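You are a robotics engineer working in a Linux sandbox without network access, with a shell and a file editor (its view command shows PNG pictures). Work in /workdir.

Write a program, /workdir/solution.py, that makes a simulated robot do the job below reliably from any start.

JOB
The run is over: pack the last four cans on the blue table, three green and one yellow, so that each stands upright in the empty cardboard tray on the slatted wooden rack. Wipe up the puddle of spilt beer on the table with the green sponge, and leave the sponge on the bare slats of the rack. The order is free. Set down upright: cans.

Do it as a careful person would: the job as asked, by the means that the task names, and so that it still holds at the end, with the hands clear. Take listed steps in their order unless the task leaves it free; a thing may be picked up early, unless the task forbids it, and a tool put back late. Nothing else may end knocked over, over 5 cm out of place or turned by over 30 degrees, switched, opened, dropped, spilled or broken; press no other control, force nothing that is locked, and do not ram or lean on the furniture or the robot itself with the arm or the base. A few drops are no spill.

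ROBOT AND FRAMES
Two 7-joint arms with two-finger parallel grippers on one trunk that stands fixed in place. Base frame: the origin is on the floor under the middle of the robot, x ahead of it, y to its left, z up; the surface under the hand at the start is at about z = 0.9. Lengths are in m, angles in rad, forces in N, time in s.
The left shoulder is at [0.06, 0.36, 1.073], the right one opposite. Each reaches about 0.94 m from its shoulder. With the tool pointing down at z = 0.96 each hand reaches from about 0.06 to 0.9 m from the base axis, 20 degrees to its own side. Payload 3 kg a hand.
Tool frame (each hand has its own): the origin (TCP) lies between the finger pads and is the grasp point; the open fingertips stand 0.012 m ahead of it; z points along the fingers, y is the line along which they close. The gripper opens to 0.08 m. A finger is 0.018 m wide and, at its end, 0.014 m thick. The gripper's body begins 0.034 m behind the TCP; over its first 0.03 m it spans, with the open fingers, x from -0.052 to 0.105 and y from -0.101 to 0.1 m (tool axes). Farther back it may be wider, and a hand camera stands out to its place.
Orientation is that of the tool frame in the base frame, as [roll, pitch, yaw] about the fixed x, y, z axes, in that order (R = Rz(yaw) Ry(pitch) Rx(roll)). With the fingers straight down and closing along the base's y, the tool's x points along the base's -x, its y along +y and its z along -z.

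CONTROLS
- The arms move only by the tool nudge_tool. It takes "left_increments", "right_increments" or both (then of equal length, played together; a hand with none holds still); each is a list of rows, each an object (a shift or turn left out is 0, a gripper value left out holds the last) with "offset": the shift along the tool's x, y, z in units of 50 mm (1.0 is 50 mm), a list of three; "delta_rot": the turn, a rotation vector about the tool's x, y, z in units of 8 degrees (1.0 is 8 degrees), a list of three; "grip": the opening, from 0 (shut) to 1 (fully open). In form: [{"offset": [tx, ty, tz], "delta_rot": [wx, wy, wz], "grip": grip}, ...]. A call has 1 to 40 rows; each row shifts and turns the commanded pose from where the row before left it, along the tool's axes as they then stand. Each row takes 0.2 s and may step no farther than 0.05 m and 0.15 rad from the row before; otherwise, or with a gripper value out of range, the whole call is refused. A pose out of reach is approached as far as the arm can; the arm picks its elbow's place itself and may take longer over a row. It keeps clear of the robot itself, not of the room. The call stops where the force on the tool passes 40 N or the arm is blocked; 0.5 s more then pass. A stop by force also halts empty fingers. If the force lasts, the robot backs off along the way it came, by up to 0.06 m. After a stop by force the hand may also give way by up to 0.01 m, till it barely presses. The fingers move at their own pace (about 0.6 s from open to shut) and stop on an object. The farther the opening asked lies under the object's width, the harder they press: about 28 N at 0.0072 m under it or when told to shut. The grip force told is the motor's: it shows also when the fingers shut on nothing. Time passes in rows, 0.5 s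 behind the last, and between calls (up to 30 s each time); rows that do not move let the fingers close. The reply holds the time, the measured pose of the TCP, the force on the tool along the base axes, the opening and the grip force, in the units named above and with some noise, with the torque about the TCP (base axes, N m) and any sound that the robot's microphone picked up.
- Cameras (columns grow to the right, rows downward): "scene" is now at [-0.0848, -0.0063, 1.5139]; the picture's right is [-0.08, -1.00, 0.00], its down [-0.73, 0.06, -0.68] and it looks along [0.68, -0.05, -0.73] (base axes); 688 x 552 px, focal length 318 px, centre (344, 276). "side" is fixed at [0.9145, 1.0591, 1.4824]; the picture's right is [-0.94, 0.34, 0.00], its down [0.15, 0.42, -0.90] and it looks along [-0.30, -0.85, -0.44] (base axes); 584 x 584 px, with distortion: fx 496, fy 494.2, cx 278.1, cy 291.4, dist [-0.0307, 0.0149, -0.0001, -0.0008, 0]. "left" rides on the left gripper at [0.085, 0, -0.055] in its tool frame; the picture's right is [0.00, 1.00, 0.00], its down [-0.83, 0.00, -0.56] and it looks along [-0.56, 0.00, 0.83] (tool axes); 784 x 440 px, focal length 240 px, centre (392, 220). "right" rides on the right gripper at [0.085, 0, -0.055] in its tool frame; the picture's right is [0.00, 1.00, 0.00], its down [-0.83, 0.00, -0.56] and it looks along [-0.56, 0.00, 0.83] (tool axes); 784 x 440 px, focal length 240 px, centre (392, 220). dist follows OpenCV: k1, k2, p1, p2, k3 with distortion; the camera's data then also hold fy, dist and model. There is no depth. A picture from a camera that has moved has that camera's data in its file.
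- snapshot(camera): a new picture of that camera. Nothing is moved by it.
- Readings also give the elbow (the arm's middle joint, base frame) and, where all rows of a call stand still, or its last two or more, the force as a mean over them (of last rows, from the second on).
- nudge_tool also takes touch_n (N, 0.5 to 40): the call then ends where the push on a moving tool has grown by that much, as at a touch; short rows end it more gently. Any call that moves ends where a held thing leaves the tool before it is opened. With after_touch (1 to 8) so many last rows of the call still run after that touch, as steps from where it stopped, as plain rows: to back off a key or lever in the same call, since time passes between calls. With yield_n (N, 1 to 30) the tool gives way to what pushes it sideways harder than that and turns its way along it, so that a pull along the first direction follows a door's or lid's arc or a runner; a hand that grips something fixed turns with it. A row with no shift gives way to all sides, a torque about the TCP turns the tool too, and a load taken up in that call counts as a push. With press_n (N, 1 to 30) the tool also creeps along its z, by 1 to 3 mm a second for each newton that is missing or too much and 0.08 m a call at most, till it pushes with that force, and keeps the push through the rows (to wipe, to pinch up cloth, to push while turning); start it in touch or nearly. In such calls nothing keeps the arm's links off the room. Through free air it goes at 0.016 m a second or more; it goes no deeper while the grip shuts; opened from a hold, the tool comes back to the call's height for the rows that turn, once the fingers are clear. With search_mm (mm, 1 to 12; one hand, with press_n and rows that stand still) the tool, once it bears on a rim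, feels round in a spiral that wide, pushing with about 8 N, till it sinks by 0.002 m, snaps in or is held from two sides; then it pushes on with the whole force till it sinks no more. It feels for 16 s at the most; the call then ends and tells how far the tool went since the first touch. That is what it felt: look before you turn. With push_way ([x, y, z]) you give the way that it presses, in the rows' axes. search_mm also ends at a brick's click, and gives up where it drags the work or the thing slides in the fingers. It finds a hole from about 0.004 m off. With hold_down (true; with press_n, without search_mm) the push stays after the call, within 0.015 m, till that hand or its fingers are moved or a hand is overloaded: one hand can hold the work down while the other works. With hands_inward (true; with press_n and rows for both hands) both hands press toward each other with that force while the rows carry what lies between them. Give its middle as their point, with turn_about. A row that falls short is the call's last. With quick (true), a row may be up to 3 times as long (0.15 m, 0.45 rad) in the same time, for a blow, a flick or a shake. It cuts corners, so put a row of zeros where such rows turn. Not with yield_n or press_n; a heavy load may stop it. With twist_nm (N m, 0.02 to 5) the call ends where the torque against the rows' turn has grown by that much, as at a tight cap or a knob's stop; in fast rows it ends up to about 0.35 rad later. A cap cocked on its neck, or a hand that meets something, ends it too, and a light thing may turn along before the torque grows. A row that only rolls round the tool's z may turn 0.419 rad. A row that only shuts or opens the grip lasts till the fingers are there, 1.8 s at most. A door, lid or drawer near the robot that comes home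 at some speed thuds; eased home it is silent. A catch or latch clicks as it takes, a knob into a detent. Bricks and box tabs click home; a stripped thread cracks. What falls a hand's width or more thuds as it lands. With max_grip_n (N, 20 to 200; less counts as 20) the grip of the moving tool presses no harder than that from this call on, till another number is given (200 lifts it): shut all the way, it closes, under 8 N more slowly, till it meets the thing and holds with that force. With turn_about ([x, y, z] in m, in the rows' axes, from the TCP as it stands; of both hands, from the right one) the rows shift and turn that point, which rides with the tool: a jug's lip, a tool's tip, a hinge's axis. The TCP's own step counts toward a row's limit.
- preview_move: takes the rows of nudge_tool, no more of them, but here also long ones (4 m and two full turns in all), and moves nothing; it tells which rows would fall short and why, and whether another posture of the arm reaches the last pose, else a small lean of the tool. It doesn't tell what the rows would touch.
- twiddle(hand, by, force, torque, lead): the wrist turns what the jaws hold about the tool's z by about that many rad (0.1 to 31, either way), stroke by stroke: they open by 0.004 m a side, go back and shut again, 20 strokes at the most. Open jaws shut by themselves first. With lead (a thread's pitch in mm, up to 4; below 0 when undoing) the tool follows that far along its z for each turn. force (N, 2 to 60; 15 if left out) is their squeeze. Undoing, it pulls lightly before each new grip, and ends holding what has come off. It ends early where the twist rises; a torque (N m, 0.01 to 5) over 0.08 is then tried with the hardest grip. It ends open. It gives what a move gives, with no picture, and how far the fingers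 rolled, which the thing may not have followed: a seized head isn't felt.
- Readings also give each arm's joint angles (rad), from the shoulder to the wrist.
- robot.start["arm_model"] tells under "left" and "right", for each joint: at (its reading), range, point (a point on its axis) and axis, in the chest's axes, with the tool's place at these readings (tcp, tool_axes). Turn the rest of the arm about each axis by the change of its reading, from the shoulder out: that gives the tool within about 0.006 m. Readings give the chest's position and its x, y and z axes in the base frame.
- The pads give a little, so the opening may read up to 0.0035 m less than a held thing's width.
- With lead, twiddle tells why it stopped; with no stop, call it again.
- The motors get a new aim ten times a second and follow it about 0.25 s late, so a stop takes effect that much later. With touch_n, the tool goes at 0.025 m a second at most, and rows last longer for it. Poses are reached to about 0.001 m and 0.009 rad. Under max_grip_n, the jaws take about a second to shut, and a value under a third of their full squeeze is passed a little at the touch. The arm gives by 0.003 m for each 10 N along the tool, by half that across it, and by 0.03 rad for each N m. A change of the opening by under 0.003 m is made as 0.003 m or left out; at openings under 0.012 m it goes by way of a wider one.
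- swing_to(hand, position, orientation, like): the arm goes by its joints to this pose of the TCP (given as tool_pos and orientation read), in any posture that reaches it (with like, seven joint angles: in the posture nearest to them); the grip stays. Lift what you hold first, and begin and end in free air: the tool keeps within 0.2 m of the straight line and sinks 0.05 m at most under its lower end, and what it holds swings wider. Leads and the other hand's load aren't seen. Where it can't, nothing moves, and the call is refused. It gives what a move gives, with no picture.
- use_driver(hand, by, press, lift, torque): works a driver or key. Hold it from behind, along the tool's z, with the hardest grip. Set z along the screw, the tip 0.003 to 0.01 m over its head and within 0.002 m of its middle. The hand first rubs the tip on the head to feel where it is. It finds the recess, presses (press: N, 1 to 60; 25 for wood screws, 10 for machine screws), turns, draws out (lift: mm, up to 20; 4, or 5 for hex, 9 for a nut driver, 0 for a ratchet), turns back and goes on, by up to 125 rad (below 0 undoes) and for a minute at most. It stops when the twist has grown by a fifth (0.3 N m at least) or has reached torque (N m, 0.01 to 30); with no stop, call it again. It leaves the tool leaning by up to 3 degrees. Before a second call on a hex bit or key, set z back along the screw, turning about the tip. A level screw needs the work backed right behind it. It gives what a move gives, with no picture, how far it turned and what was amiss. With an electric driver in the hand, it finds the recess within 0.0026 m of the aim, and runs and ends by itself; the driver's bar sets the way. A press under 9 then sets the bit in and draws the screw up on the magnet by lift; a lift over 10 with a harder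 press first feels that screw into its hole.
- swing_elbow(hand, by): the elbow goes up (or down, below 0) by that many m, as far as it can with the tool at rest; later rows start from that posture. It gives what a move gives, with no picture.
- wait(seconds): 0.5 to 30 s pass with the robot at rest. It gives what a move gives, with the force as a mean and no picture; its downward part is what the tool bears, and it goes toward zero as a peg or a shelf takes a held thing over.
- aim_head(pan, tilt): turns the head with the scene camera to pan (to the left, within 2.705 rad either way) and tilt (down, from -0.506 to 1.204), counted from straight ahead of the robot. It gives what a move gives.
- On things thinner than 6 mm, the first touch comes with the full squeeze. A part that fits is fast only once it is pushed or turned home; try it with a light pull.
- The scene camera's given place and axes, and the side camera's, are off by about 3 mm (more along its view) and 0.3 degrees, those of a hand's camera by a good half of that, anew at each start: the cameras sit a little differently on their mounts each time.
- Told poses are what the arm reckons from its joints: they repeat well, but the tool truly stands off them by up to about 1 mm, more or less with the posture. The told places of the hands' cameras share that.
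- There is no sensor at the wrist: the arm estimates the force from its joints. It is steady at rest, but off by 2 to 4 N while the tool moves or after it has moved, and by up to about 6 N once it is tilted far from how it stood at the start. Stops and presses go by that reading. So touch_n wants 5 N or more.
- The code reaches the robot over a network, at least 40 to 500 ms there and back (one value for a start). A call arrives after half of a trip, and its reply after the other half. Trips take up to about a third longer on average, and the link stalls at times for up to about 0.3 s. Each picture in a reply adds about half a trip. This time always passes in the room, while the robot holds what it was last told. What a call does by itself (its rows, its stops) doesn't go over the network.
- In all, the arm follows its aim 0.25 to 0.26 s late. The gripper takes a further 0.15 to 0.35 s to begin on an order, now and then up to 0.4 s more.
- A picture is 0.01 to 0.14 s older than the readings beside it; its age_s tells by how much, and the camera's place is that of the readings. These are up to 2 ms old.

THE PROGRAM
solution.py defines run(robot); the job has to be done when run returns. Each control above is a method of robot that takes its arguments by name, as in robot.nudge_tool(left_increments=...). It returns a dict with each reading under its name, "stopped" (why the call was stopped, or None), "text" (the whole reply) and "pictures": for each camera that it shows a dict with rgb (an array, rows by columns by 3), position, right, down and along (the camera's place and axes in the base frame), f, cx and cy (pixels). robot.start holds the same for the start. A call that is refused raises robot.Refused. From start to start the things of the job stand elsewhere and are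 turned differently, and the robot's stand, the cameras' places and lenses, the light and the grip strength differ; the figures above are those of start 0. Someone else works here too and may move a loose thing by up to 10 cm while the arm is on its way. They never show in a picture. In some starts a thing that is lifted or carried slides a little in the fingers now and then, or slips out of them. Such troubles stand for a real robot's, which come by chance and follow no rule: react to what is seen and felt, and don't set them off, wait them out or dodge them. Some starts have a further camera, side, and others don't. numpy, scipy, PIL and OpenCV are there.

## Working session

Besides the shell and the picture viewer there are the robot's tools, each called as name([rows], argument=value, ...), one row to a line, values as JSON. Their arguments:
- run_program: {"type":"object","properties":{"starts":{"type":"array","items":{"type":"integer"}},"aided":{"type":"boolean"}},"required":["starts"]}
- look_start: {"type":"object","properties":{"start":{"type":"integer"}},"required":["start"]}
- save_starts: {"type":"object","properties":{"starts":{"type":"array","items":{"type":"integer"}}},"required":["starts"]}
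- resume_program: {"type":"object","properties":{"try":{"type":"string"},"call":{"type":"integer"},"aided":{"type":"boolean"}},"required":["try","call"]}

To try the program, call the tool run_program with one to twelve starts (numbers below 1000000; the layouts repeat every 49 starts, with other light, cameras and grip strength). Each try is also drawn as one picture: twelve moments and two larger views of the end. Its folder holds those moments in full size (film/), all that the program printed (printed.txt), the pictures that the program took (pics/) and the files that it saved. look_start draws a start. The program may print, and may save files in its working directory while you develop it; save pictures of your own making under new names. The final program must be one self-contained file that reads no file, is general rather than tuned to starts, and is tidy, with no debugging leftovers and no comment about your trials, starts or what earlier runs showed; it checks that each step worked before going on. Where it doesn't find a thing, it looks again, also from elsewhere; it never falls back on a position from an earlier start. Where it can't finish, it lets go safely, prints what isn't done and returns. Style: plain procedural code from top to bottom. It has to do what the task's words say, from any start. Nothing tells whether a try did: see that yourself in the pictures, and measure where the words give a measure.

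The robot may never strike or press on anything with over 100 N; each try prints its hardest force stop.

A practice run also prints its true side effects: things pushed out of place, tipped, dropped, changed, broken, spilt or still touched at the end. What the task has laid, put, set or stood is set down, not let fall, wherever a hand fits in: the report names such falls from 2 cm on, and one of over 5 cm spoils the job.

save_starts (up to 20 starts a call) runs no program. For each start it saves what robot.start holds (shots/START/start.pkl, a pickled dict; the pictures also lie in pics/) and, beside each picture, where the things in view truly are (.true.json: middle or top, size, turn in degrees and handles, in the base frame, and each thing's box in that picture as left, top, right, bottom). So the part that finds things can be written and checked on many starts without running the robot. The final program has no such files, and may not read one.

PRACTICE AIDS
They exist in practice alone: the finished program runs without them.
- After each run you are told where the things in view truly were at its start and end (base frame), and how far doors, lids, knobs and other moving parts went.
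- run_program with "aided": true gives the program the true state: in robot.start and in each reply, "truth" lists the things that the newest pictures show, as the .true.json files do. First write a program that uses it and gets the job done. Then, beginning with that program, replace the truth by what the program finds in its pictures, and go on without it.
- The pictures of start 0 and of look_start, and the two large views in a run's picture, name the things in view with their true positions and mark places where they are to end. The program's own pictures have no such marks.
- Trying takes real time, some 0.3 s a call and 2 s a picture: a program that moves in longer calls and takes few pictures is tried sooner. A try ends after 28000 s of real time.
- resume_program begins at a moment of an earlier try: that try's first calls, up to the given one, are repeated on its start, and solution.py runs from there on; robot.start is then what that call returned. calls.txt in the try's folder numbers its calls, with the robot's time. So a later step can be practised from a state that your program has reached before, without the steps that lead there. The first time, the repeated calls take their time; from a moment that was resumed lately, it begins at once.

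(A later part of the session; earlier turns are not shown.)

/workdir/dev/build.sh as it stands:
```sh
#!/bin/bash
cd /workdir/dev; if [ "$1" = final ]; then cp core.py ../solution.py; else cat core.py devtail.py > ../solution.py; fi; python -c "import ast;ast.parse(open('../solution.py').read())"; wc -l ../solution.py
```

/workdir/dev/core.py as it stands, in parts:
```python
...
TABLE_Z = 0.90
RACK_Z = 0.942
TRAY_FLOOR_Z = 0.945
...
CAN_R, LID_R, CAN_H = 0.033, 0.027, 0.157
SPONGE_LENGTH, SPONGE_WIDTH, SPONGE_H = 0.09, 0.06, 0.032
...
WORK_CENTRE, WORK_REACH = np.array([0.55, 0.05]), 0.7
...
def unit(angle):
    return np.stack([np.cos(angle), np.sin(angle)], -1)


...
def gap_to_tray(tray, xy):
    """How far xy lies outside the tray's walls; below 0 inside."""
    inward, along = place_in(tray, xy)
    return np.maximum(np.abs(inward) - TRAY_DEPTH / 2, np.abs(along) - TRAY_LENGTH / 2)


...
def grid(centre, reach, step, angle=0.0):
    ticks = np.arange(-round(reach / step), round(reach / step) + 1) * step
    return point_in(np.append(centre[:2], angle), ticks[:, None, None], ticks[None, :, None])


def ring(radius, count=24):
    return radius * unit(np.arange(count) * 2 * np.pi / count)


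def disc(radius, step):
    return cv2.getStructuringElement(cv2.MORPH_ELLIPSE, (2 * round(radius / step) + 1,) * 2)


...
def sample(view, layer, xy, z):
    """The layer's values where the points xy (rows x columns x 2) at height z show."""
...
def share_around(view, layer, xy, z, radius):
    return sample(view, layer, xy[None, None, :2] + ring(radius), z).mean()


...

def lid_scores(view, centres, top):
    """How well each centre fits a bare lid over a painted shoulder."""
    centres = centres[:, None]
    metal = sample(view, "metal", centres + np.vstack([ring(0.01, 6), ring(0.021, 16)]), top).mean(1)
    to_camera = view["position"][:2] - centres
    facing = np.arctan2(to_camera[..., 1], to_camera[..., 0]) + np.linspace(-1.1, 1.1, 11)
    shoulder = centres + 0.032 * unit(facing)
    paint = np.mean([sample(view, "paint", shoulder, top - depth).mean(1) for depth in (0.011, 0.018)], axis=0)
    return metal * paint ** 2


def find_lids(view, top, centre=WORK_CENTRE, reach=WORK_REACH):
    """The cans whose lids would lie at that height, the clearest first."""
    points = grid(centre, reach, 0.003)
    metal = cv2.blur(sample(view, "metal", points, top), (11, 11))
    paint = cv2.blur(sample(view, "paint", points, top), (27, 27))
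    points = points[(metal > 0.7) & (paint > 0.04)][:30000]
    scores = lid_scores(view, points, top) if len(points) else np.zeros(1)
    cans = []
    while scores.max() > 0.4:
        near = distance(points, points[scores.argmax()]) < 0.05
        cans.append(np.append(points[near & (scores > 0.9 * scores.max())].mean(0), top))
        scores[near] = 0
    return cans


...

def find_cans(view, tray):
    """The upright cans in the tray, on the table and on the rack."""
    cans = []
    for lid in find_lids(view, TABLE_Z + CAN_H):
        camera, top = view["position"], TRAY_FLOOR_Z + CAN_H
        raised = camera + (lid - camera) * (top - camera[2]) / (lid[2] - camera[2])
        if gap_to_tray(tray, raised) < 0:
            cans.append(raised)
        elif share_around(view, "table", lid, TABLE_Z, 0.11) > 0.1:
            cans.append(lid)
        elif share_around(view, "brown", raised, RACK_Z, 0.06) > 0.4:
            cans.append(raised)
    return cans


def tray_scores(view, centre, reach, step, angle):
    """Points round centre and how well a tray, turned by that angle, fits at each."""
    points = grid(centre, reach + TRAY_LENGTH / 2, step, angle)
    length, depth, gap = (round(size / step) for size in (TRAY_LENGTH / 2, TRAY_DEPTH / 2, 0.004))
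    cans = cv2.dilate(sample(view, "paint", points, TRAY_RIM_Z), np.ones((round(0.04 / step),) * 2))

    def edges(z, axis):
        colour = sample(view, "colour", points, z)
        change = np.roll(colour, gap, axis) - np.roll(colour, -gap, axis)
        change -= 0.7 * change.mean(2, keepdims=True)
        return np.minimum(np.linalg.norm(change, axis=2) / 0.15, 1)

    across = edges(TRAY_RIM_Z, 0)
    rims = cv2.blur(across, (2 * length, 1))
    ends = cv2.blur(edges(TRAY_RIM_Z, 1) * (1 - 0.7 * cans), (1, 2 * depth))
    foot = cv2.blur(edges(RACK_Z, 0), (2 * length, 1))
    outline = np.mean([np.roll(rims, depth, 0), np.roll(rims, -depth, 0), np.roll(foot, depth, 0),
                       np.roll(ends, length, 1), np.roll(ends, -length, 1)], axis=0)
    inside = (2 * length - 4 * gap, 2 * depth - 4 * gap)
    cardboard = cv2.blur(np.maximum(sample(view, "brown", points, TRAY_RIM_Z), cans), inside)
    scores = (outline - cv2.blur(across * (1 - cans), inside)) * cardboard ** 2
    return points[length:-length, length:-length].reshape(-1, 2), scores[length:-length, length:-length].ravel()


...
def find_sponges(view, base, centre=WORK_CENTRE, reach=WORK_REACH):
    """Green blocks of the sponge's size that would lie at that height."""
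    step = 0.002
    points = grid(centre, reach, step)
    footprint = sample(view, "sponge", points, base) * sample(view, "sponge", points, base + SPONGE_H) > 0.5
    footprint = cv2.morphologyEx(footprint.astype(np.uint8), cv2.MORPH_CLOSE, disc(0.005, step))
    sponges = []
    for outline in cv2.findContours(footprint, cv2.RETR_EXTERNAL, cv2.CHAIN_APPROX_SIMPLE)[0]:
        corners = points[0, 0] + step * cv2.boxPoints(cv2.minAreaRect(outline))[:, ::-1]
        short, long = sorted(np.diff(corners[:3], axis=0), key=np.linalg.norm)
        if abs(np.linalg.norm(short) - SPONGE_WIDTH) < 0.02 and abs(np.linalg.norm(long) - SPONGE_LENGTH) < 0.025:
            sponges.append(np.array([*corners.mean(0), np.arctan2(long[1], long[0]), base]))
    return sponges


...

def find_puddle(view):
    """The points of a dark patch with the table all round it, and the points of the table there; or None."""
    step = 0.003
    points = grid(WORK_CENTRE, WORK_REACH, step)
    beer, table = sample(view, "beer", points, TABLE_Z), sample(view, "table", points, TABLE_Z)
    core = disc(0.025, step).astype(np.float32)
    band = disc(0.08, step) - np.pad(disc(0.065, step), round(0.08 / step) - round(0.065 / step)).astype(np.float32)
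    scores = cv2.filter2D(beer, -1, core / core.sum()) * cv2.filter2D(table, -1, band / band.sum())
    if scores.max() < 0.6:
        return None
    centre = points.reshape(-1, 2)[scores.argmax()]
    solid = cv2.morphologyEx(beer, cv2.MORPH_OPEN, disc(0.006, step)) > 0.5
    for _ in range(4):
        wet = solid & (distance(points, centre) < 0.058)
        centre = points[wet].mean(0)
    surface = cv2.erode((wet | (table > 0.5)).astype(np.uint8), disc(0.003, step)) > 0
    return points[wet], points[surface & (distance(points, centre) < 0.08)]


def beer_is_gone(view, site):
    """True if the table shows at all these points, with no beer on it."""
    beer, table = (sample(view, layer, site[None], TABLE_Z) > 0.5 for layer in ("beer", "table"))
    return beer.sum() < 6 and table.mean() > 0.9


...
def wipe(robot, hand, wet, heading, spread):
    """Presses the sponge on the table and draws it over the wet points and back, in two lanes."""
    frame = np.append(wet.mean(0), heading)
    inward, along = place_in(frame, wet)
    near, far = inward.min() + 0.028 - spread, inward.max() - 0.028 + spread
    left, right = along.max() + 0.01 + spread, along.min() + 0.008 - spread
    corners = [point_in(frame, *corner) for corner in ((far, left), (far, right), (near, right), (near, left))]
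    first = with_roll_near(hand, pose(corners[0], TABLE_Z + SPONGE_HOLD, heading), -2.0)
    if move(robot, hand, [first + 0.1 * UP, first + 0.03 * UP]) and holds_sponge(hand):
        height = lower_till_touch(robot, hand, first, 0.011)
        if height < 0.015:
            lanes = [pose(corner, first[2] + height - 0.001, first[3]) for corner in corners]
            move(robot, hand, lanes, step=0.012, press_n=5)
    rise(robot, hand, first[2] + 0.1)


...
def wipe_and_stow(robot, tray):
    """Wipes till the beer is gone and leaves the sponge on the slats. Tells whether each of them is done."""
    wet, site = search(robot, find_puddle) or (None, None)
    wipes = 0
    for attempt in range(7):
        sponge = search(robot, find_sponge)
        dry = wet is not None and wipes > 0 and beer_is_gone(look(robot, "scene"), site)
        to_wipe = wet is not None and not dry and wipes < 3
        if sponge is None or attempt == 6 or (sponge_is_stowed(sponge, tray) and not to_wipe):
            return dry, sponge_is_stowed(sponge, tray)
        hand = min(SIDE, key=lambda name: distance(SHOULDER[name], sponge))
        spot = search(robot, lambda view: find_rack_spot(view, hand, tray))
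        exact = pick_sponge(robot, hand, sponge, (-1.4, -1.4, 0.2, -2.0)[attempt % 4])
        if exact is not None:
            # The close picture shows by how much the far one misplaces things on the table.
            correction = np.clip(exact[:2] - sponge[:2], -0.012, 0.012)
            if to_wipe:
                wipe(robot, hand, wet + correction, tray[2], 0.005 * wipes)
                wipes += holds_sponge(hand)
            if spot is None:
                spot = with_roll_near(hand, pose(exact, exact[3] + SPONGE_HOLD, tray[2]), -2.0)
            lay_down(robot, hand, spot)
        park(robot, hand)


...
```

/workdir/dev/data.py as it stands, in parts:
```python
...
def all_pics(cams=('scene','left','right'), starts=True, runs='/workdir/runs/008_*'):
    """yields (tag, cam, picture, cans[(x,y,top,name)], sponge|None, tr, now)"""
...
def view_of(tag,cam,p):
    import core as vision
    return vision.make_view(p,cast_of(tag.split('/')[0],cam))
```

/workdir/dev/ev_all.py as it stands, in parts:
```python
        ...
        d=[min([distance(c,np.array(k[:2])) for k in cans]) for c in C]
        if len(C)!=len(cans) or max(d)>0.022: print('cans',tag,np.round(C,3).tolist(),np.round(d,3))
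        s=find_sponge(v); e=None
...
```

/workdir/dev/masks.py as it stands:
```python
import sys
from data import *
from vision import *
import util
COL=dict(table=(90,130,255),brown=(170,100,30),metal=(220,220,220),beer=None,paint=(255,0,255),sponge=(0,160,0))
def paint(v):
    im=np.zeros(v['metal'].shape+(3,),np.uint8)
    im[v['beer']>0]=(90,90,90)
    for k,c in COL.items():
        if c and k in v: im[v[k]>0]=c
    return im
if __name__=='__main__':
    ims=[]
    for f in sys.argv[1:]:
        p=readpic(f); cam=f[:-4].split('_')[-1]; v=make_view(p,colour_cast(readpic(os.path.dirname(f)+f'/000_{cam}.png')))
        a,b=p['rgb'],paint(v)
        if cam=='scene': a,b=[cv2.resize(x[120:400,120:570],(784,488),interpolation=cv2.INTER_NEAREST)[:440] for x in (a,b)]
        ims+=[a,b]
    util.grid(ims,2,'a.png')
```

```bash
for n,x in (('puddle',P),('puddle corr',PC),('sponge',S),('spot',H)): print(n,len(x)); print(np.round(np.percentile(x,[0,5,50,95,100],axis=0),3))
E
python ev_all.py
```

```text
{'stopped': None, 'text': '...', 'time': 0.0, 'left_tool_pos': [0.367, 0.5212, 1.2741], 'left_orientation': [-3.142, 0.0, -3.142], 'left_wrist_force': [0.0, 0.0, 0.0], 'left_torque': [0.0, 0.0, 0.0], 'left_gripper_width': 0.08, 'left_grip_force': 0.0, 'left_joint angles': [-0.344, -0.635, -0.093, 2.145, -0.054, 1.628, -0.421], 'left_elbow': [-0.0571, 0.3258, 1.376], 'right_tool_pos': [0.4845, 0.0204, 1.1954], 'right_orientation': [3.142, 0.0, -3.141], 'right_wrist_force': [0.0, 0.0, 0.0], 'right_torque': [0.0, 0.0, 0.0], 'right_gripper_width': 0.08, 'right_grip_force': 0.0, 'right_joint angles': [0.651, 0.023, 0.08, 1.721, -0.002, 1.398, 0.731], 'right_elbow': [0.1271, -0.3009, 1.387], 'chest position': [-0.0001, 0.0001, 1.0728], 'chest axes': [[1.0, 0.0, 0.0], [0.0, 1.0, 0.0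], [0.0, 0.0, 1.0]], 'head pan, tilt': [0.447, 0.871], 'pictures': '...', 'arm_model': '...'}
cans s0 [[0.39, -0.159, 1.057], [0.406, -0.352, 1.057], [0.539, 0.243, 1.057]] [0.01  0.008 0.01 ]
cans s2 [[0.41, 0.16, 1.057], [0.41, -0.413, 1.057], [0.398, -0.219, 1.057], [0.171, 0.305, 1.057]] [0.012 0.018 0.014 0.271]
cans s4 [[0.389, -0.285, 1.057], [0.391, -0.136, 1.057], [0.404, -0.357, 1.057], [0.55, 0.211, 1.057], [0.171, 0.329, 1.057]] [0.007 0.008 0.009 0.007 0.391]
cans s5 [[0.386, -0.193, 1.057], [0.396, -0.12, 1.057], [0.522, 0.336, 1.057]] [0.014 0.012 0.011]
cans s6 [[0.405, -0.144, 1.057], [0.413, -0.309, 1.057], [0.471, 0.247, 1.057]] [0.016 0.017 0.014]
cans s7 [[0.392, -0.181, 1.057], [0.401, -0.108, 1.057], [0.555, 0.178, 1.057], [0.175, 0.383, 1.057]] [0.007 0.009 0.007 0.425]
cans s8 [[0.405, -0.165, 1.057], [0.397, -0.239, 1.057], [0.563, 0.232, 1.057], [0.173, 0.35, 1.057]] [0.015 0.015 0.012 0.395]
cans s9 [[0.438, -0.184, 1.057], [0.452, -0.36, 1.057], [0.552, 0.19, 1.057]] [0.01  0.011 0.006]
cans s10 [[0.336, -0.285, 1.057], [0.342, -0.212, 1.057], [0.52, 0.082, 1.057], [0.146, 0.328, 1.057]] [0.006 0.003 0.007 0.448]
cans s12 [[0.398, -0.169, 1.057], [0.392, -0.285, 1.057], [0.46, 0.087, 1.057], [0.405, -0.356, 1.057], [0.165, 0.326, 1.057]] [0.01  0.008 0.006 0.009 0.378]
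cans s16 [[0.441, -0.234, 1.057], [0.438, -0.103, 1.057], [0.454, -0.306, 1.057], [0.504, 0.303, 1.057], [0.19, 0.353, 1.057]] [0.006 0.009 0.008 0.008 0.311]
no sponge s16
cans s17 [[0.399, -0.089, 1.057], [0.399, -0.194, 1.057], [0.525, 0.13, 1.057], [0.162, 0.348, 1.057]] [0.009 0.008 0.004 0.423]
cans s18 [[0.4, -0.109, 1.057], [0.392, -0.234, 1.057], [0.405, -0.305, 1.057], [0.472, 0.296, 1.057], [0.173, 0.358, 1.057]] [0.009 0.007 0.009 0.006 0.3  ]
cans s19 [[0.402, -0.148, 1.057], [0.406, -0.308, 1.057], [0.393, -0.237, 1.057], [0.399, 0.172, 1.057], [0.173, 0.35, 1.057]] [0.011 0.012 0.01  0.01  0.279]
cans s20 [[0.4, -0.213, 1.057], [0.49, 0.091, 1.057]] [0.009 0.006]
cans s23 [[0.389, -0.183, 1.057], [0.4, -0.043, 1.057], [0.402, -0.254, 1.057], [0.396, 0.187, 1.057], [0.17, 0.375, 1.057]] [0.005 0.01  0.006 0.007 0.289]
cans s24 [[0.456, -0.259, 1.057], [0.44, -0.185, 1.057], [0.448, -0.09, 1.057], [0.446, 0.268, 1.057], [0.185, 0.371, 1.057]] [0.012 0.007 0.008 0.01  0.277]
cans s25 [[0.392, -0.236, 1.057], [0.4, -0.161, 1.057], [0.606, 0.078, 1.057], [0.168, 0.347, 1.057]] [0.009 0.008 0.006 0.509]
no sponge s26
cans s27 [[0.441, -0.18, 1.057], [0.45, -0.109, 1.057], [0.503, 0.318, 1.057], [0.191, 0.383, 1.057]] [0.005 0.008 0.005 0.319]
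no sponge s27
cans s28 [[0.398, -0.214, 1.057], [0.59, 0.251, 1.057], [0.178, 0.323, 1.057]] [0.008 0.007 0.415]
cans s29 [[0.393, -0.236, 1.057], [0.402, -0.163, 1.057], [0.562, 0.128, 1.057]] [0.01  0.011 0.015]
cans s30 [[0.439, 0.178, 1.057], [0.389, -0.188, 1.057], [0.405, -0.26, 1.057], [0.4, -0.092, 1.057], [0.177, 0.373, 1.057]] [0.008 0.01  0.012 0.009 0.318]
cans s31 [[0.333, -0.161, 1.057], [0.351, -0.357, 1.057], [0.481, 0.023, 1.057]] [0.005 0.008 0.004]
cans s33 [[0.392, -0.335, 1.057], [0.43, 0.09, 1.057], [0.398, -0.262, 1.057]] [0.009 0.008 0.007]
cans s34 [[0.393, -0.183, 1.057], [0.402, -0.11, 1.057], [0.384, 0.229, 1.057]] [0.008 0.01  0.008]
cans s35 [[0.399, -0.188, 1.057], [0.411, -0.069, 1.057], [0.415, -0.261, 1.057], [0.607, 0.274, 1.057], [0.181, 0.378, 1.057]] [0.016 0.017 0.02  0.021 0.42 ]
cans s36 [[0.575, 0.076, 1.057], [0.434, 0.208, 1.057], [0.359, 0.49, 1.057]] [0.013 0.012 0.013]
no sponge s36
cans s38 [[0.394, -0.186, 1.057], [0.403, -0.112, 1.057], [0.608, 0.199, 1.057], [1.117, 0.094, 1.102]] [0.01  0.012 0.008 0.527]
cans s39 [[0.459, -0.312, 1.057], [0.452, -0.144, 1.057], [0.64, 0.121, 1.057]] [0.016 0.014 0.015]
cans s40 [[0.402, -0.157, 1.057], [0.391, -0.229, 1.057], [0.596, 0.126, 1.057], [0.171, 0.345, 1.057]] [0.01  0.005 0.011 0.471]
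cans s41 [[0.344, -0.282, 1.057], [0.351, -0.208, 1.057], [0.475, 0.172, 1.057]] [0.009 0.009 0.012]
cans s43 [[0.406, -0.355, 1.057], [0.392, -0.18, 1.057], [0.595, 0.151, 1.057]] [0.009 0.009 0.004]
cans s45 [[0.395, -0.168, 1.057], [0.406, -0.354, 1.057], [0.516, 0.09, 1.057]] [0.009 0.009 0.004]
cans s46 [[0.449, -0.288, 1.057], [0.457, -0.216, 1.057], [0.606, 0.185, 1.057]] [0.015 0.016 0.014]
cans s48 [[0.387, -0.235, 1.057], [0.396, -0.162, 1.057], [0.585, 0.228, 1.057], [0.168, 0.345, 1.057]] [0.006 0.005 0.004 0.428]
hover 008_start1/107_left [(array([-0.0011,  0.0001]), np.float64(-0.9))]
false puddle 008_start1/121_scene [0.35351079 0.00283453]
false puddle 008_start1/129_scene [0.35507904 0.00096886]
cans 008_start15/044_scene [[0.433, -0.234, 1.057], [0.447, -0.304, 1.057], [0.871, -0.215, 1.102], [0.602, 0.182, 1.057], [0.195, 0.36, 1.057]] [0.004 0.004 0.01  0.001 0.444]
cans 008_start15/069_scene [[0.448, -0.304, 1.057], [0.779, -0.214, 1.102], [0.872, -0.215, 1.102], [0.195, 0.361, 1.057], [0.602, 0.18, 1.057]] [0.004 0.006 0.009 0.444 0.002]
hover 008_start15/120_left [(array([-0.0026,  0.0002]), np.float64(0.5))]
cans 008_start15/133_scene [[0.778, -0.215, 1.102], [0.772, 0.067, 1.102], [0.871, -0.214, 1.102], [0.773, -0.026, 1.102], [0.192, 0.359, 1.057]] [0.007 0.009 0.01  0.011 0.657]
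008_start15/133_scene gone False 12 0.993
no sponge 008_start15/141_scene
false puddle 008_start15/141_scene [ 0.39107248 -0.05607773]
cans 008_start19/004_scene [[0.404, -0.149, 1.057], [0.393, -0.237, 1.057], [0.406, -0.308, 1.057], [0.398, 0.172, 1.057], [0.169, 0.347, 1.057]] [0.014 0.01  0.012 0.01  0.28 ]
cans 008_start19/076_scene [[0.738, -0.221, 1.102], [0.401, 0.172, 1.057], [0.742, -0.122, 1.102], [0.739, -0.037, 1.102], [0.169, 0.347, 1.057]] [0.006 0.012 0.009 0.009 0.28 ]
cans 008_start19/100_scene [[0.738, -0.221, 1.102], [0.736, 0.067, 1.102], [0.741, -0.122, 1.102], [0.741, -0.035, 1.102], [0.172, 0.35, 1.057]] [0.006 0.007 0.007 0.008 0.624]
hover 008_start19/104_left [(array([-0.0012, -0.0006]), np.float64(0.0))]
cans 008_start19/118_scene [[0.737, -0.22, 1.102], [0.736, 0.067, 1.102], [0.74, -0.121, 1.102], [0.739, -0.036, 1.102], [0.17, 0.35, 1.057]] [0.005 0.008 0.007 0.008 0.626]
false puddle 008_start19/118_scene [ 0.35629323 -0.05910526]
false puddle 008_start19/126_scene [ 0.35616544 -0.06071324]
cans 008_start24/029_scene [[0.441, -0.185, 1.057], [0.448, -0.089, 1.057], [0.456, -0.258, 1.057], [0.79, 0.124, 1.102], [0.183, 0.373, 1.057]] [0.008 0.009 0.011 0.01  0.527]
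cans 008_start24/053_scene [[0.442, -0.186, 1.057], [0.456, -0.258, 1.057], [0.791, 0.123, 1.102], [0.791, 0.022, 1.102], [0.183, 0.371, 1.057]] [0.009 0.012 0.011 0.008 0.606]
hover 008_start24/105_left [(array([-0.0014, -0.0001]), np.float64(0.4))]
008_start24/119_scene gone False 23 0.987
cans 008_start24/127_scene [[0.796, -0.064, 1.102], [0.791, 0.123, 1.102], [0.8, -0.167, 1.102], [0.791, 0.022, 1.102], [0.181, 0.372, 1.057]] [0.011 0.011 0.014 0.008 0.651]
008_start24/127_scene gone False 23 0.988
cans 008_start27/004_scene [[0.44, -0.18, 1.057], [0.45, -0.108, 1.057], [0.504, 0.319, 1.057], [0.187, 0.385, 1.057]] [0.004 0.008 0.005 0.322]
no sponge 008_start27/004_scene
cans 008_start27/029_scene [[0.441, -0.181, 1.057], [0.781, 0.124, 1.102], [0.449, -0.108, 1.057]] [0.005 0.003 0.007]
cans 008_start27/054_scene [[0.441, -0.18, 1.057], [0.782, 0.123, 1.102], [0.454, -0.251, 1.057], [0.786, 0.022, 1.102], [0.189, 0.384, 1.057]] [0.005 0.002 0.006 0.003 0.614]
cans 008_start27/102_scene [[0.781, 0.124, 1.102], [0.79, -0.161, 1.102], [0.789, -0.061, 1.102], [0.786, 0.021, 1.102], [0.192, 0.381, 1.057]] [0.004 0.004 0.006 0.003 0.645]
hover 008_start27/106_left [(array([0.0001, 0.0006]), np.float64(0.3))]
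cans 008_start27/120_scene [[0.782, 0.123, 1.102], [0.79, -0.162, 1.102], [0.787, 0.023, 1.102], [0.789, -0.062, 1.102], [0.188, 0.382, 1.057]] [0.002 0.004 0.005 0.006 0.649]
false puddle 008_start27/120_scene [ 0.40208099 -0.00281338]
false puddle 008_start27/128_scene [ 0.40073293 -0.00011976]
cans 008_start3/004_scene [[0.344, -0.284, 1.057], [0.358, -0.357, 1.057], [0.358, -0.126, 1.057], [0.433, 0.09, 1.057], [0.145, 0.336, 1.057]] [0.01  0.012 0.011 0.008 0.374]
cans 008_start3/029_scene [[0.344, -0.284, 1.057], [0.358, -0.357, 1.057], [0.696, -0.265, 1.102], [0.433, 0.09, 1.057], [0.149, 0.334, 1.057]] [0.01  0.012 0.01  0.008 0.369]
cans 008_start3/054_scene [[0.344, -0.284, 1.057], [0.358, -0.357, 1.057], [0.697, -0.264, 1.102], [0.689, 0.022, 1.102], [0.147, 0.34, 1.057]] [0.01  0.012 0.011 0.007 0.623]
cans 008_start3/078_scene [[0.344, -0.284, 1.057], [0.697, -0.264, 1.102], [0.689, 0.022, 1.102], [0.692, -0.076, 1.102], [0.147, 0.338, 1.057]] [0.01  0.011 0.008 0.009 0.623]
cans 008_start3/102_scene [[0.698, -0.264, 1.102], [0.69, -0.164, 1.102], [0.693, -0.077, 1.102], [0.69, 0.022, 1.102], [0.146, 0.339, 1.057]] [0.012 0.005 0.01  0.008 0.623]
hover 008_start3/106_left [(array([-0.001,  0.001]), np.float64(-0.6))]
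cans 008_start3/120_scene [[0.697, -0.264, 1.102], [0.69, -0.164, 1.102], [0.693, -0.076, 1.102], [0.69, 0.022, 1.102], [0.144, 0.336, 1.057]] [0.011 0.005 0.01  0.009 0.624]
false puddle 008_start3/120_scene [ 0.30596522 -0.10786957]
no sponge 008_start3/128_scene
false puddle 008_start3/128_scene [ 0.30608526 -0.10766908]
cans 008_start33/004_scene [[0.393, -0.336, 1.057], [0.43, 0.09, 1.057], [0.398, -0.262, 1.057], [0.176, 0.314, 1.057]] [0.009 0.008 0.007 0.333]
cans 008_start33/029_scene [[0.43, 0.09, 1.057], [0.741, -0.319, 1.102], [0.398, -0.262, 1.057], [0.176, 0.314, 1.057]] [0.008 0.007 0.007 0.334]
cans 008_start33/053_scene [[0.431, 0.09, 1.057], [0.74, -0.318, 1.102], [0.398, -0.262, 1.057], [0.739, -0.13, 1.102], [0.176, 0.313, 1.057]] [0.009 0.005 0.007 0.006 0.333]
cans 008_start33/077_scene [[0.43, 0.09, 1.057], [0.74, -0.317, 1.102], [0.74, -0.214, 1.102], [0.74, -0.131, 1.102], [0.175, 0.314, 1.057]] [0.008 0.005 0.006 0.007 0.334]
cans 008_start33/101_scene [[0.734, -0.029, 1.102], [0.74, -0.317, 1.102], [0.74, -0.213, 1.102], [0.739, -0.131, 1.102], [0.176, 0.314, 1.057]] [0.003 0.005 0.006 0.006 0.653]
hover 008_start33/105_left [(array([ 0.0021, -0.0001]), np.float64(-0.0))]
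cans 008_start33/119_scene [[0.734, -0.029, 1.102], [0.74, -0.317, 1.102], [0.739, -0.213, 1.102], [0.74, -0.13, 1.102], [0.174, 0.314, 1.057]] [0.003 0.005 0.005 0.007 0.655]
false puddle 008_start33/119_scene [ 0.35486759 -0.15803034]
cans 008_start33/127_scene [[0.733, -0.03, 1.102], [0.74, -0.317, 1.102], [0.74, -0.214, 1.102], [0.739, -0.131, 1.102], [0.175, 0.315, 1.057]] [0.002 0.005 0.006 0.006 0.655]
no sponge 008_start33/127_scene
false puddle 008_start33/127_scene [ 0.35467945 -0.15794932]
cans 008_start9/004_scene [[0.438, -0.184, 1.057], [0.454, -0.362, 1.057], [0.552, 0.189, 1.057], [0.194, 0.326, 1.057]] [0.01  0.013 0.006 0.382]
hover 008_start9/107_left [(array([0.0022, 0.001 ]), np.float64(0.6))]
008_start9/121_scene gone True 1 0.999
008_start9/129_scene gone True 1 0.999
puddle 102
[[ 0.341 -0.111  0.287 -0.165  0.384 -0.057 52.38 ]
 [ 0.355 -0.108  0.313 -0.161  0.389 -0.052 54.904]
 [ 0.421 -0.021  0.377 -0.068  0.458  0.03  57.735]
 [ 0.426 -0.014  0.387 -0.061  0.463  0.038 73.359]
 [ 0.43  -0.009  0.389 -0.052  0.469  0.041 85.68 ]]
puddle corr 89
[[ 0.351 -0.108]
 [ 0.418 -0.025]
 [ 0.42  -0.02 ]
 [ 0.424 -0.016]
 [ 0.425 -0.014]]
sponge 91
[[-0.007 -0.012 -3.814  0.   ]
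 [-0.007 -0.008 -1.79   0.   ]
 [ 0.     0.001  0.     0.   ]
 [ 0.006  0.01   1.344  0.   ]
 [ 0.01   0.01   3.122  0.   ]]
spot 49
[[0.727 0.224]
 [0.752 0.246]
 [0.762 0.324]
 [0.772 0.429]
 [0.787 0.459]]
```

```bash
cd /workdir/dev; cat > feat.py <<'E'
from data import *
from core import *
np.set_printoptions(suppress=True,linewidth=200)
T=[];F=[]
for tag,cam,p,cans,sp,tr,nw in all_pics(('scene',)):
    v=view_of(tag,cam,p)
    C=[p['position'][:2]+(np.array(c[:2])-p['position'][:2])*(1.057-p['position'][2])/(c[2]-p['position'][2]) for c in cans]
    for l in find_lids(v,1.057):
        c=l[None,None,:2]; d=v['position'][:2]-l[:2]; f=np.arctan2(d[1],d[0])
        face=c+0.033*unit(f+np.linspace(-1.1,1.1,11))
        x=[lid_scores(v,l[None,:2],1.057)[0],sample(v,'colour',c+ring(0.014),1.057).mean(),
           np.mean([sample(v,'paint',face,1.057-z).mean() for z in np.linspace(0.03,0.08,6)]),
           np.mean([sample(v,'metal',face,1.057-z).mean() for z in np.linspace(0.03,0.08,6)]),
           np.mean([sample(v,'colour',face,1.057-z).mean() for z in (0.011,0.018)])]
        (T if min(np.linalg.norm(l[:2]-k) for k in C)<0.03 else F).append(x)
print(len(T),len(F)); print(np.round(np.percentile(T,[0,2,50,98,100],axis=0),2)); print(np.round(np.percentile(F,[0,2,50,98,100],axis=0),2))
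E
python feat.py; sed -i 's/from vision import/from core import/' masks.py
cat > crop3.py <<'E'
from data import *
from core import *
import util
ims=[]
want=['s16','s26','s27','008_start15/141_scene','008_start3/128_scene','008_start33/127_scene']
w2=['008_start15/116_scene','008_start15/141_scene','008_start24/101_scene','008_start24/127_scene','s32','008_start3/102_scene']
A=[];B=[]
for tag,cam,p,cans,sp,tr,nw in all_pics(('scene',)):
    v=None
    if tag in want:
        v=view_of(tag,cam,p); v['rgb']=p['rgb']; G=grid(np.array(sp['centre']),0.11,0.001,tr['ang'])[::-1,::-1]; z=sp['centre'][2]-0.016
        im=sample(v,'rgb',G,z+0.032).copy(); m=(sample(v,'sponge',G,z)*sample(v,'sponge',G,z+0.032)>.5).astype(np.uint8)
        cv2.drawContours(im,cv2.findContours(m,0,2)[0],-1,(255,0,0),1); cv2.putText(im,tag[-16:],(2,10),0,0.4,(255,255,0),1); A.append(im)
    if tag in w2:
        v=view_of(tag,cam,p); v['rgb']=p['rgb']; G=grid(tr['o']+tr['R']@[0.42,-0.02],0.11,0.001,tr['ang'])[::-1,::-1]
        im=sample(v,'rgb',G,0.9).copy(); m=(sample(v,'beer',G,0.9)>.5).astype(np.uint8)
        cv2.drawContours(im,cv2.findContours(m,1,2)[0],-1,(255,0,0),1); cv2.putText(im,tag[-16:],(2,10),0,0.4,(255,255,0),1); B.append(im)
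util.grid(A+B,6,'a.png')
E
python crop3.py
```

```text
428 102
[[0.52 4.73 0.15 0.   4.74]
 [0.62 4.82 0.22 0.   4.77]
 [0.98 5.06 0.48 0.14 4.99]
 [1.   5.39 0.8  0.32 5.19]
 [1.   5.48 0.9  0.46 5.24]]
[[0.37 4.37 0.   0.38 4.21]
 [0.38 4.39 0.03 0.61 4.28]
 [0.48 4.55 0.07 0.77 4.47]
 [0.56 4.69 0.12 0.85 4.67]
 [0.63 4.83 0.12 0.9  4.74]]
```

View /workdir/dev/a.png

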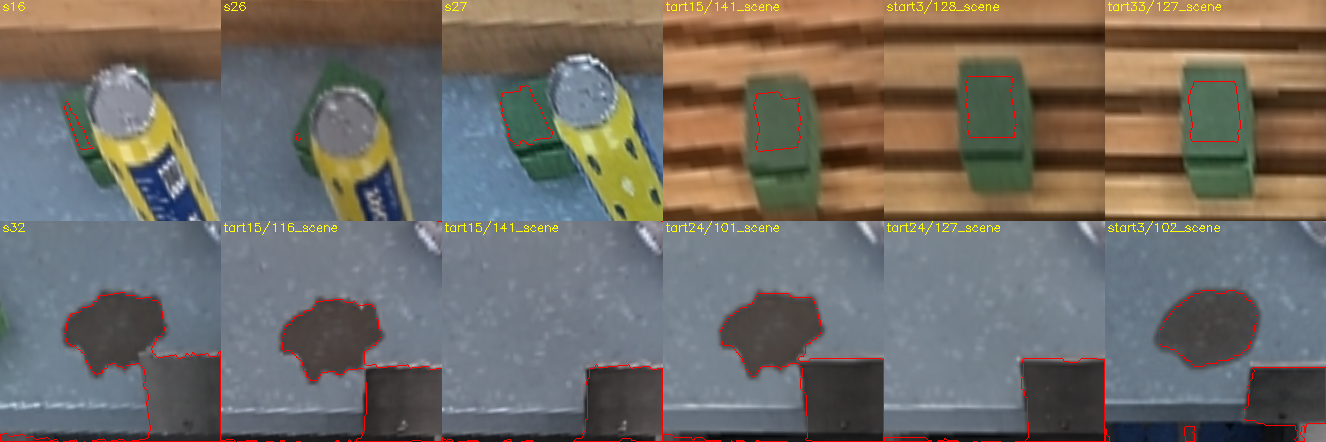

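```bash
cd /workdir/dev; python - <<'E'
s=open('core.py').read()
def sub(a,b,new):
    global s
    i=s.index(a); j=s.index(b,i); s=s[:i]+new+s[j:]
sub('def lid_scores','def find_lids','''def share_on_wall(view, layer, centres, top, depths):
    """For cans at these centres, the share of the wall toward the camera that shows this surface."""
    to_camera = view["position"][:2] - centres[:, None]
    facing = np.arctan2(to_camera[..., 1], to_camera[..., 0]) + np.linspace(-1.1, 1.1, 11)
    wall = centres[:, None] + (CAN_R - 0.001) * unit(facing)
    return np.mean([sample(view, layer, wall, top - depth).mean(1) for depth in depths], axis=0)


def lid_scores(view, centres, top):
    """How well each centre fits a bare lid over a painted shoulder."""
    metal = sample(view, "metal", centres[:, None] + np.vstack([ring(0.01, 6), ring(0.021, 16)]), top).mean(1)
    return metal * share_on_wall(view, "paint", centres, top, (0.011, 0.018)) ** 2


''')
sub('def find_cans','def tray_scores','''def find_cans(view, tray):
    """The upright cans in the tray, on the rack and on the table."""
    cans = []
    for lid in find_lids(view, TABLE_Z + CAN_H):
        paint, grey = (share_on_wall(view, layer, lid[None, :2], lid[2], np.linspace(0.03, 0.08, 6))[0]
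                       for layer in ("paint", "metal"))
        if paint > 0.05 + 0.2 * grey:
            camera = view["position"]
            raised = camera + (lid - camera) * (TRAY_FLOOR_Z + CAN_H - camera[2]) / (lid[2] - camera[2])
            on_rack = gap_to_tray(tray, raised) < 0 or share_around(view, "brown", raised, RACK_Z, 0.05) > 0.5
            cans.append(raised if on_rack else lid)
    return cans


''')
s=s.replace('''        if abs(np.linalg.norm(short) - SPONGE_WIDTH) < 0.02 and abs(np.linalg.norm(long) - SPONGE_LENGTH) < 0.025:
''','''        if 0.55 < np.linalg.norm(short) / SPONGE_WIDTH < 1.3 and 0.55 < np.linalg.norm(long) / SPONGE_LENGTH < 1.3:
''')
sub('def find_puddle','def beer_is_gone','''def find_puddle(view):
    """The points of a dark patch with the table all round it, and those of the table there; or None."""
    step = 0.003
    points = grid(WORK_CENTRE, WORK_REACH, step)
    beer, table, sponge = (sample(view, layer, points, TABLE_Z) > 0.5 for layer in ("beer", "table", "sponge"))
    covered = ~table & ~cv2.dilate(sponge.astype(np.uint8), disc(0.006, step)).astype(bool)
    for neck in (0.012, 0.018, 0.024):
        solid = cv2.morphologyEx(covered.astype(np.uint8), cv2.MORPH_OPEN, disc(neck, step))
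        count, labels, boxes, _ = cv2.connectedComponentsWithStats(solid)
        for label in range(1, count):
            patch = labels == label
            if boxes[label, 4] * step ** 2 > 0.002 and boxes[label, 2:4].max() * step < 0.16 and beer[patch].mean() > 0.8:
                others = cv2.dilate(solid * ~patch, disc(0.75 * neck, step)) > 0
                site = (cv2.dilate(patch.astype(np.uint8), disc(0.03, step)) > 0) & ~others
                return points[site & beer], points[site]
    return None


''')
open('core.py','w').write(s)
E
sed -i "s/print('cans',tag,np.round(C,3).tolist(),np.round(d,3))/print('cans',tag,len(C),len(cans),np.round(d,3))/; /print('hover'/s/print(.*/pass/" ev_all.py; python ev_all.py
```

```text
no sponge s16
no puddle s17
no sponge s26
no puddle s32
no sponge s36
008_start1/121_scene gone True 0 1.0
008_start1/129_scene gone True 0 1.0
008_start15/133_scene gone True 0 1.0
008_start15/141_scene gone True 0 1.0
008_start19/118_scene gone True 0 1.0
008_start19/126_scene gone True 0 1.0
008_start24/119_scene gone True 0 1.0
008_start24/127_scene gone True 0 1.0
008_start27/120_scene gone True 0 1.0
008_start27/128_scene gone True 0 1.0
no puddle 008_start3/004_scene
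008_start3/120_scene gone True 0 1.0
008_start3/128_scene gone True 0 1.0
008_start33/119_scene gone True 0 1.0
008_start33/127_scene gone True 0 1.0
008_start9/121_scene gone True 0 1.0
008_start9/129_scene gone True 0 1.0
puddle 88
[[ 0.414 -0.03   0.371 -0.08   0.451  0.019 52.74 ]
 [ 0.415 -0.025  0.371 -0.073  0.452  0.023 54.634]
 [ 0.422 -0.019  0.379 -0.066  0.458  0.031 56.97 ]
 [ 0.427 -0.013  0.387 -0.06   0.464  0.038 59.157]
 [ 0.43  -0.009  0.391 -0.055  0.469  0.041 61.47 ]]
puddle corr 85
[[ 0.418 -0.045]
 [ 0.419 -0.023]
 [ 0.422 -0.019]
 [ 0.424 -0.015]
 [ 0.427 -0.013]]
sponge 96
[[ -0.011  -0.012 -88.246   0.   ]
 [ -0.007  -0.008  -2.293   0.   ]
 [ -0.      0.001   0.      0.   ]
 [  0.006   0.01    1.363   0.   ]
 [  0.01    0.028   3.506   0.   ]]
spot 49
[[0.727 0.224]
 [0.752 0.246]
 [0.762 0.324]
 [0.772 0.429]
 [0.787 0.459]]
```

```bash
cd /workdir/dev; python - <<'E'
s=open('core.py').read()
s=s.replace("near, far = inward.min() + 0.028 - spread, inward.max() - 0.028 + spread","near, far = inward.min() + 0.032 - spread, inward.max() - 0.024 + spread")
s=s.replace("tray[2], 0.005 * wipes)","tray[2], 0.004 * wipes)")
open('core.py','w').write(s)
E
./build.sh
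```

```text
729 ../solution.py
```

run_program(starts=[51,81,85], aided=true)

```text
start 51: the program ran to its end; ended at 183 s after 104 calls; force stops 0; side effects: sample can tipped; picture: runs/009_start51/film.png
truly, at the start (base frame, m): dark ale can middle [0.386, -0.212, 0.978], turned -124.0 degrees; empty tray top [0.812, -0.171, 0.945], turned -89.0 degrees; dark ale can middle [0.386, -0.329, 0.978], turned 5.0 degrees; dark ale can middle [0.398, -0.4, 0.978], turned 38.0 degrees; pilsner can middle [0.398, 0.157, 0.978], turned -50.0 degrees; sponge middle [0.498, 0.339, 0.916]; slatted rack top [0.88, 0.045, 0.942], turned -90.0 degrees; can tab middle [0.378, -0.321, 1.054], turned to -0.0 degrees (shut 0.0, open 85.0); can tab middle [0.39, -0.406, 1.054], turned to -0.0 degrees (shut 0.0, open 85.0); can tab middle [0.39, -0.202, 1.054], turned to -0.0 degrees (shut 0.0, open 85.0); can tab middle [0.406, 0.164, 1.054], turned to -0.0 degrees (shut 0.0, open 85.0); scale power key middle [0.576, -0.295, 0.924], slid to -0.0 (shut 0.0, open 0.002); digital scale middle [0.566, -0.23, 0.917], turned 41.0 degrees; scale zero key middle [0.63, -0.248, 0.924], slid to -0.0 (shut 0.0, open 0.002); empty tray middle [0.812, -0.171, 0.979], turned -89.0 degrees
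truly, at the end (base frame, m): dark ale can middle [0.729, -0.32, 1.023], turned -148.0 degrees; empty tray top [0.812, -0.171, 0.945], turned -89.0 degrees; dark ale can middle [0.726, -0.134, 1.023], turned 21.0 degrees; dark ale can middle [0.727, -0.221, 1.023], turned 61.0 degrees; pilsner can middle [0.353, 0.334, 0.933], turned 150.0 degrees; sponge middle [0.776, 0.358, 0.958]; slatted rack top [0.88, 0.045, 0.942], turned -90.0 degrees; can tab middle [0.391, 0.399, 0.943], turned to 0.0 degrees (shut 0.0, open 85.0); near outfeed clamp knob middle [0.302, -0.84, 1.007], turned to 0.0 degrees (shut 0.0, open 180.0); far outfeed clamp knob middle [0.498, -0.84, 1.007], turned to 0.0 degrees (shut 0.0, open 180.0)
truly, parts that move: can tab turns from 0 (shut) to 85 (open) degrees: -0 at the start, -0 to -0 on the way, -0 at the end; can tab turns from 0 (shut) to 85 (open) degrees: -0 at the start, -0 to -0 on the way, -0 at the end; can tab turns from 0 (shut) to 85 (open) degrees: -0 at the start, -0 to -0 on the way, -0 at the end; can tab turns from 0 (shut) to 85 (open) degrees: -0 at the start, -0 to -0 on the way, -0 at the end; scale power key slides from 0 (shut) to 2 (open) mm: -0 at the start, -0 to -0 on the way, -0 at the end; scale zero key slides from 0 (shut) to 2 (open) mm: -0 at the start, -0 to -0 on the way, -0 at the end; near outfeed clamp knob turns from 0 (shut) to 180 (open) degrees: 0 at the start, 0 to 0 on the way, 0 at the end; far outfeed clamp knob turns from 0 (shut) to 180 (open) degrees: 0 at the start, 0 to 0 on the way, 0 at the end
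Not done: only 3 of the 4 cans stand in the tray.

start 81: the program ran to its end; ended at 197 s after 100 calls; force stops 0; side effects: sponge was laid on the spill, not wiped over it; picture: runs/009_start81/film.png
truly, at the start (base frame, m): dark ale can middle [0.497, -0.013, 0.978], turned -89.0 degrees; empty tray top [0.912, 0.029, 0.945], turned -89.0 degrees; dark ale can middle [0.486, -0.129, 0.978], turned 5.0 degrees; dark ale can middle [0.498, -0.2, 0.978], turned 38.0 degrees; pilsner can middle [0.685, 0.288, 0.978], turned 109.0 degrees; sponge middle [0.533, 0.289, 0.916]; slatted rack top [0.98, 0.245, 0.942], turned -90.0 degrees; can tab middle [0.478, -0.121, 1.054], turned to -0.0 degrees (shut 0.0, open 85.0); can tab middle [0.675, 0.284, 1.054], turned to -0.0 degrees (shut 0.0, open 85.0); can tab middle [0.49, -0.206, 1.054], turned to -0.0 degrees (shut 0.0, open 85.0); can tab middle [0.495, -0.003, 1.054], turned to -0.0 degrees (shut 0.0, open 85.0); scale power key middle [0.676, -0.096, 0.924], slid to -0.0 (shut 0.0, open 0.002); digital scale middle [0.666, -0.03, 0.917], turned 41.0 degrees; scale zero key middle [0.73, -0.048, 0.924], slid to -0.0 (shut 0.0, open 0.002)
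truly, at the end (base frame, m): dark ale can middle [0.837, 0.074, 1.023], turned -89.0 degrees; empty tray top [0.912, 0.029, 0.945], turned -89.0 degrees; dark ale can middle [0.834, -0.011, 1.023], turned 102.0 degrees; dark ale can middle [0.835, -0.111, 1.023], turned 101.0 degrees; pilsner can middle [0.833, 0.174, 1.023], turned 30.0 degrees; sponge middle [0.832, 0.377, 0.958]; slatted rack top [0.98, 0.245, 0.942], turned -90.0 degrees; near outfeed clamp knob middle [0.402, -0.64, 1.007], turned to 0.0 degrees (shut 0.0, open 180.0); far outfeed clamp knob middle [0.598, -0.64, 1.007], turned to 0.0 degrees (shut 0.0, open 180.0)
truly, parts that move: can tab turns from 0 (shut) to 85 (open) degrees: -0 at the start, -0 to -0 on the way, -0 at the end; can tab turns from 0 (shut) to 85 (open) degrees: -0 at the start, -0 to -0 on the way, -0 at the end; can tab turns from 0 (shut) to 85 (open) degrees: -0 at the start, -0 to -0 on the way, -0 at the end; can tab turns from 0 (shut) to 85 (open) degrees: -0 at the start, -0 to -0 on the way, -0 at the end; scale power key slides from 0 (shut) to 2 (open) mm: -0 at the start, -0 to -0 on the way, -0 at the end; scale zero key slides from 0 (shut) to 2 (open) mm: -0 at the start, -0 to -0 on the way, -0 at the end; near outfeed clamp knob turns from 0 (shut) to 180 (open) degrees: 0 at the start, 0 to 0 on the way, 0 at the end; far outfeed clamp knob turns from 0 (shut) to 180 (open) degrees: 0 at the start, 0 to 0 on the way, 0 at the end
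Not done: the puddle was not seen to be wiped up.

start 85: the program ran to its end; ended at 335 s after 198 calls; force stops 0; side effects: sample can tipped; picture: runs/009_start85/film.png
truly, at the start (base frame, m): dark ale can middle [0.428, 0.197, 0.978], turned -38.0 degrees; empty tray top [0.695, 0.524, 0.945], turned -44.0 degrees; dark ale can middle [0.506, 0.111, 0.978], turned 50.0 degrees; dark ale can middle [0.564, 0.07, 0.978], turned 83.0 degrees; pilsner can middle [0.353, 0.479, 0.978], turned -32.0 degrees; sponge middle [0.196, 0.619, 0.916]; slatted rack top [0.59, 0.725, 0.942], turned -45.0 degrees; can tab middle [0.495, 0.111, 1.054], turned to -0.0 degrees (shut 0.0, open 85.0); can tab middle [0.563, 0.059, 1.054], turned to -0.0 degrees (shut 0.0, open 85.0); can tab middle [0.418, 0.203, 1.054], turned to -0.0 degrees (shut 0.0, open 85.0); can tab middle [0.358, 0.488, 1.054], turned to -0.0 degrees (shut 0.0, open 85.0); scale power key middle [0.616, 0.269, 0.924], slid to -0.0 (shut 0.0, open 0.002); digital scale middle [0.563, 0.309, 0.917], turned 86.0 degrees; empty tray middle [0.695, 0.524, 0.979], turned -44.0 degrees; scale zero key middle [0.621, 0.341, 0.924], slid to -0.0 (shut 0.0, open 0.002)
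truly, at the end (base frame, m): dark ale can middle [0.737, 0.365, 1.023], turned -23.0 degrees; empty tray top [0.701, 0.526, 0.945], turned -45.0 degrees; dark ale can middle [0.666, 0.435, 1.023], turned 105.0 degrees; dark ale can middle [0.604, 0.498, 1.023], turned 153.0 degrees; pilsner can middle [0.431, 0.408, 0.933], turned 59.0 degrees; sponge middle [0.324, 0.831, 0.958]; slatted rack top [0.59, 0.725, 0.942], turned -45.0 degrees; can tab middle [0.614, 0.493, 1.099], turned to -0.0 degrees (shut 0.0, open 85.0); can tab middle [0.66, 0.426, 1.099], turned to -0.0 degrees (shut 0.0, open 85.0); can tab middle [0.726, 0.367, 1.099], turned to -0.0 degrees (shut 0.0, open 85.0)
truly, parts that move: can tab turns from 0 (shut) to 85 (open) degrees: -0 at the start, -0 to -0 on the way, -0 at the end; can tab turns from 0 (shut) to 85 (open) degrees: -0 at the start, -0 to -0 on the way, -0 at the end; can tab turns from 0 (shut) to 85 (open) degrees: -0 at the start, -0 to -0 on the way, -0 at the end; can tab turns from 0 (shut) to 85 (open) degrees: -0 at the start, -0 to -0 on the way, -0 at the end; scale power key slides from 0 (shut) to 2 (open) mm: -0 at the start, -0 to -0 on the way, -0 at the end; scale zero key slides from 0 (shut) to 2 (open) mm: -0 at the start, -0 to -0 on the way, -0 at the end; can tab turns from 0 (shut) to 85 (open) degrees: -0 at the start, -0 to -0 on the way, -0 at the end; can tab turns from 0 (shut) to 85 (open) degrees: -0 at the start, -0 to -0 on the way, -0 at the end
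Not done: only 3 of the 4 cans stand in the tray.
Not done: the puddle was not seen to be wiped up.
Not done: the sponge does not lie on the rack's slats.
```

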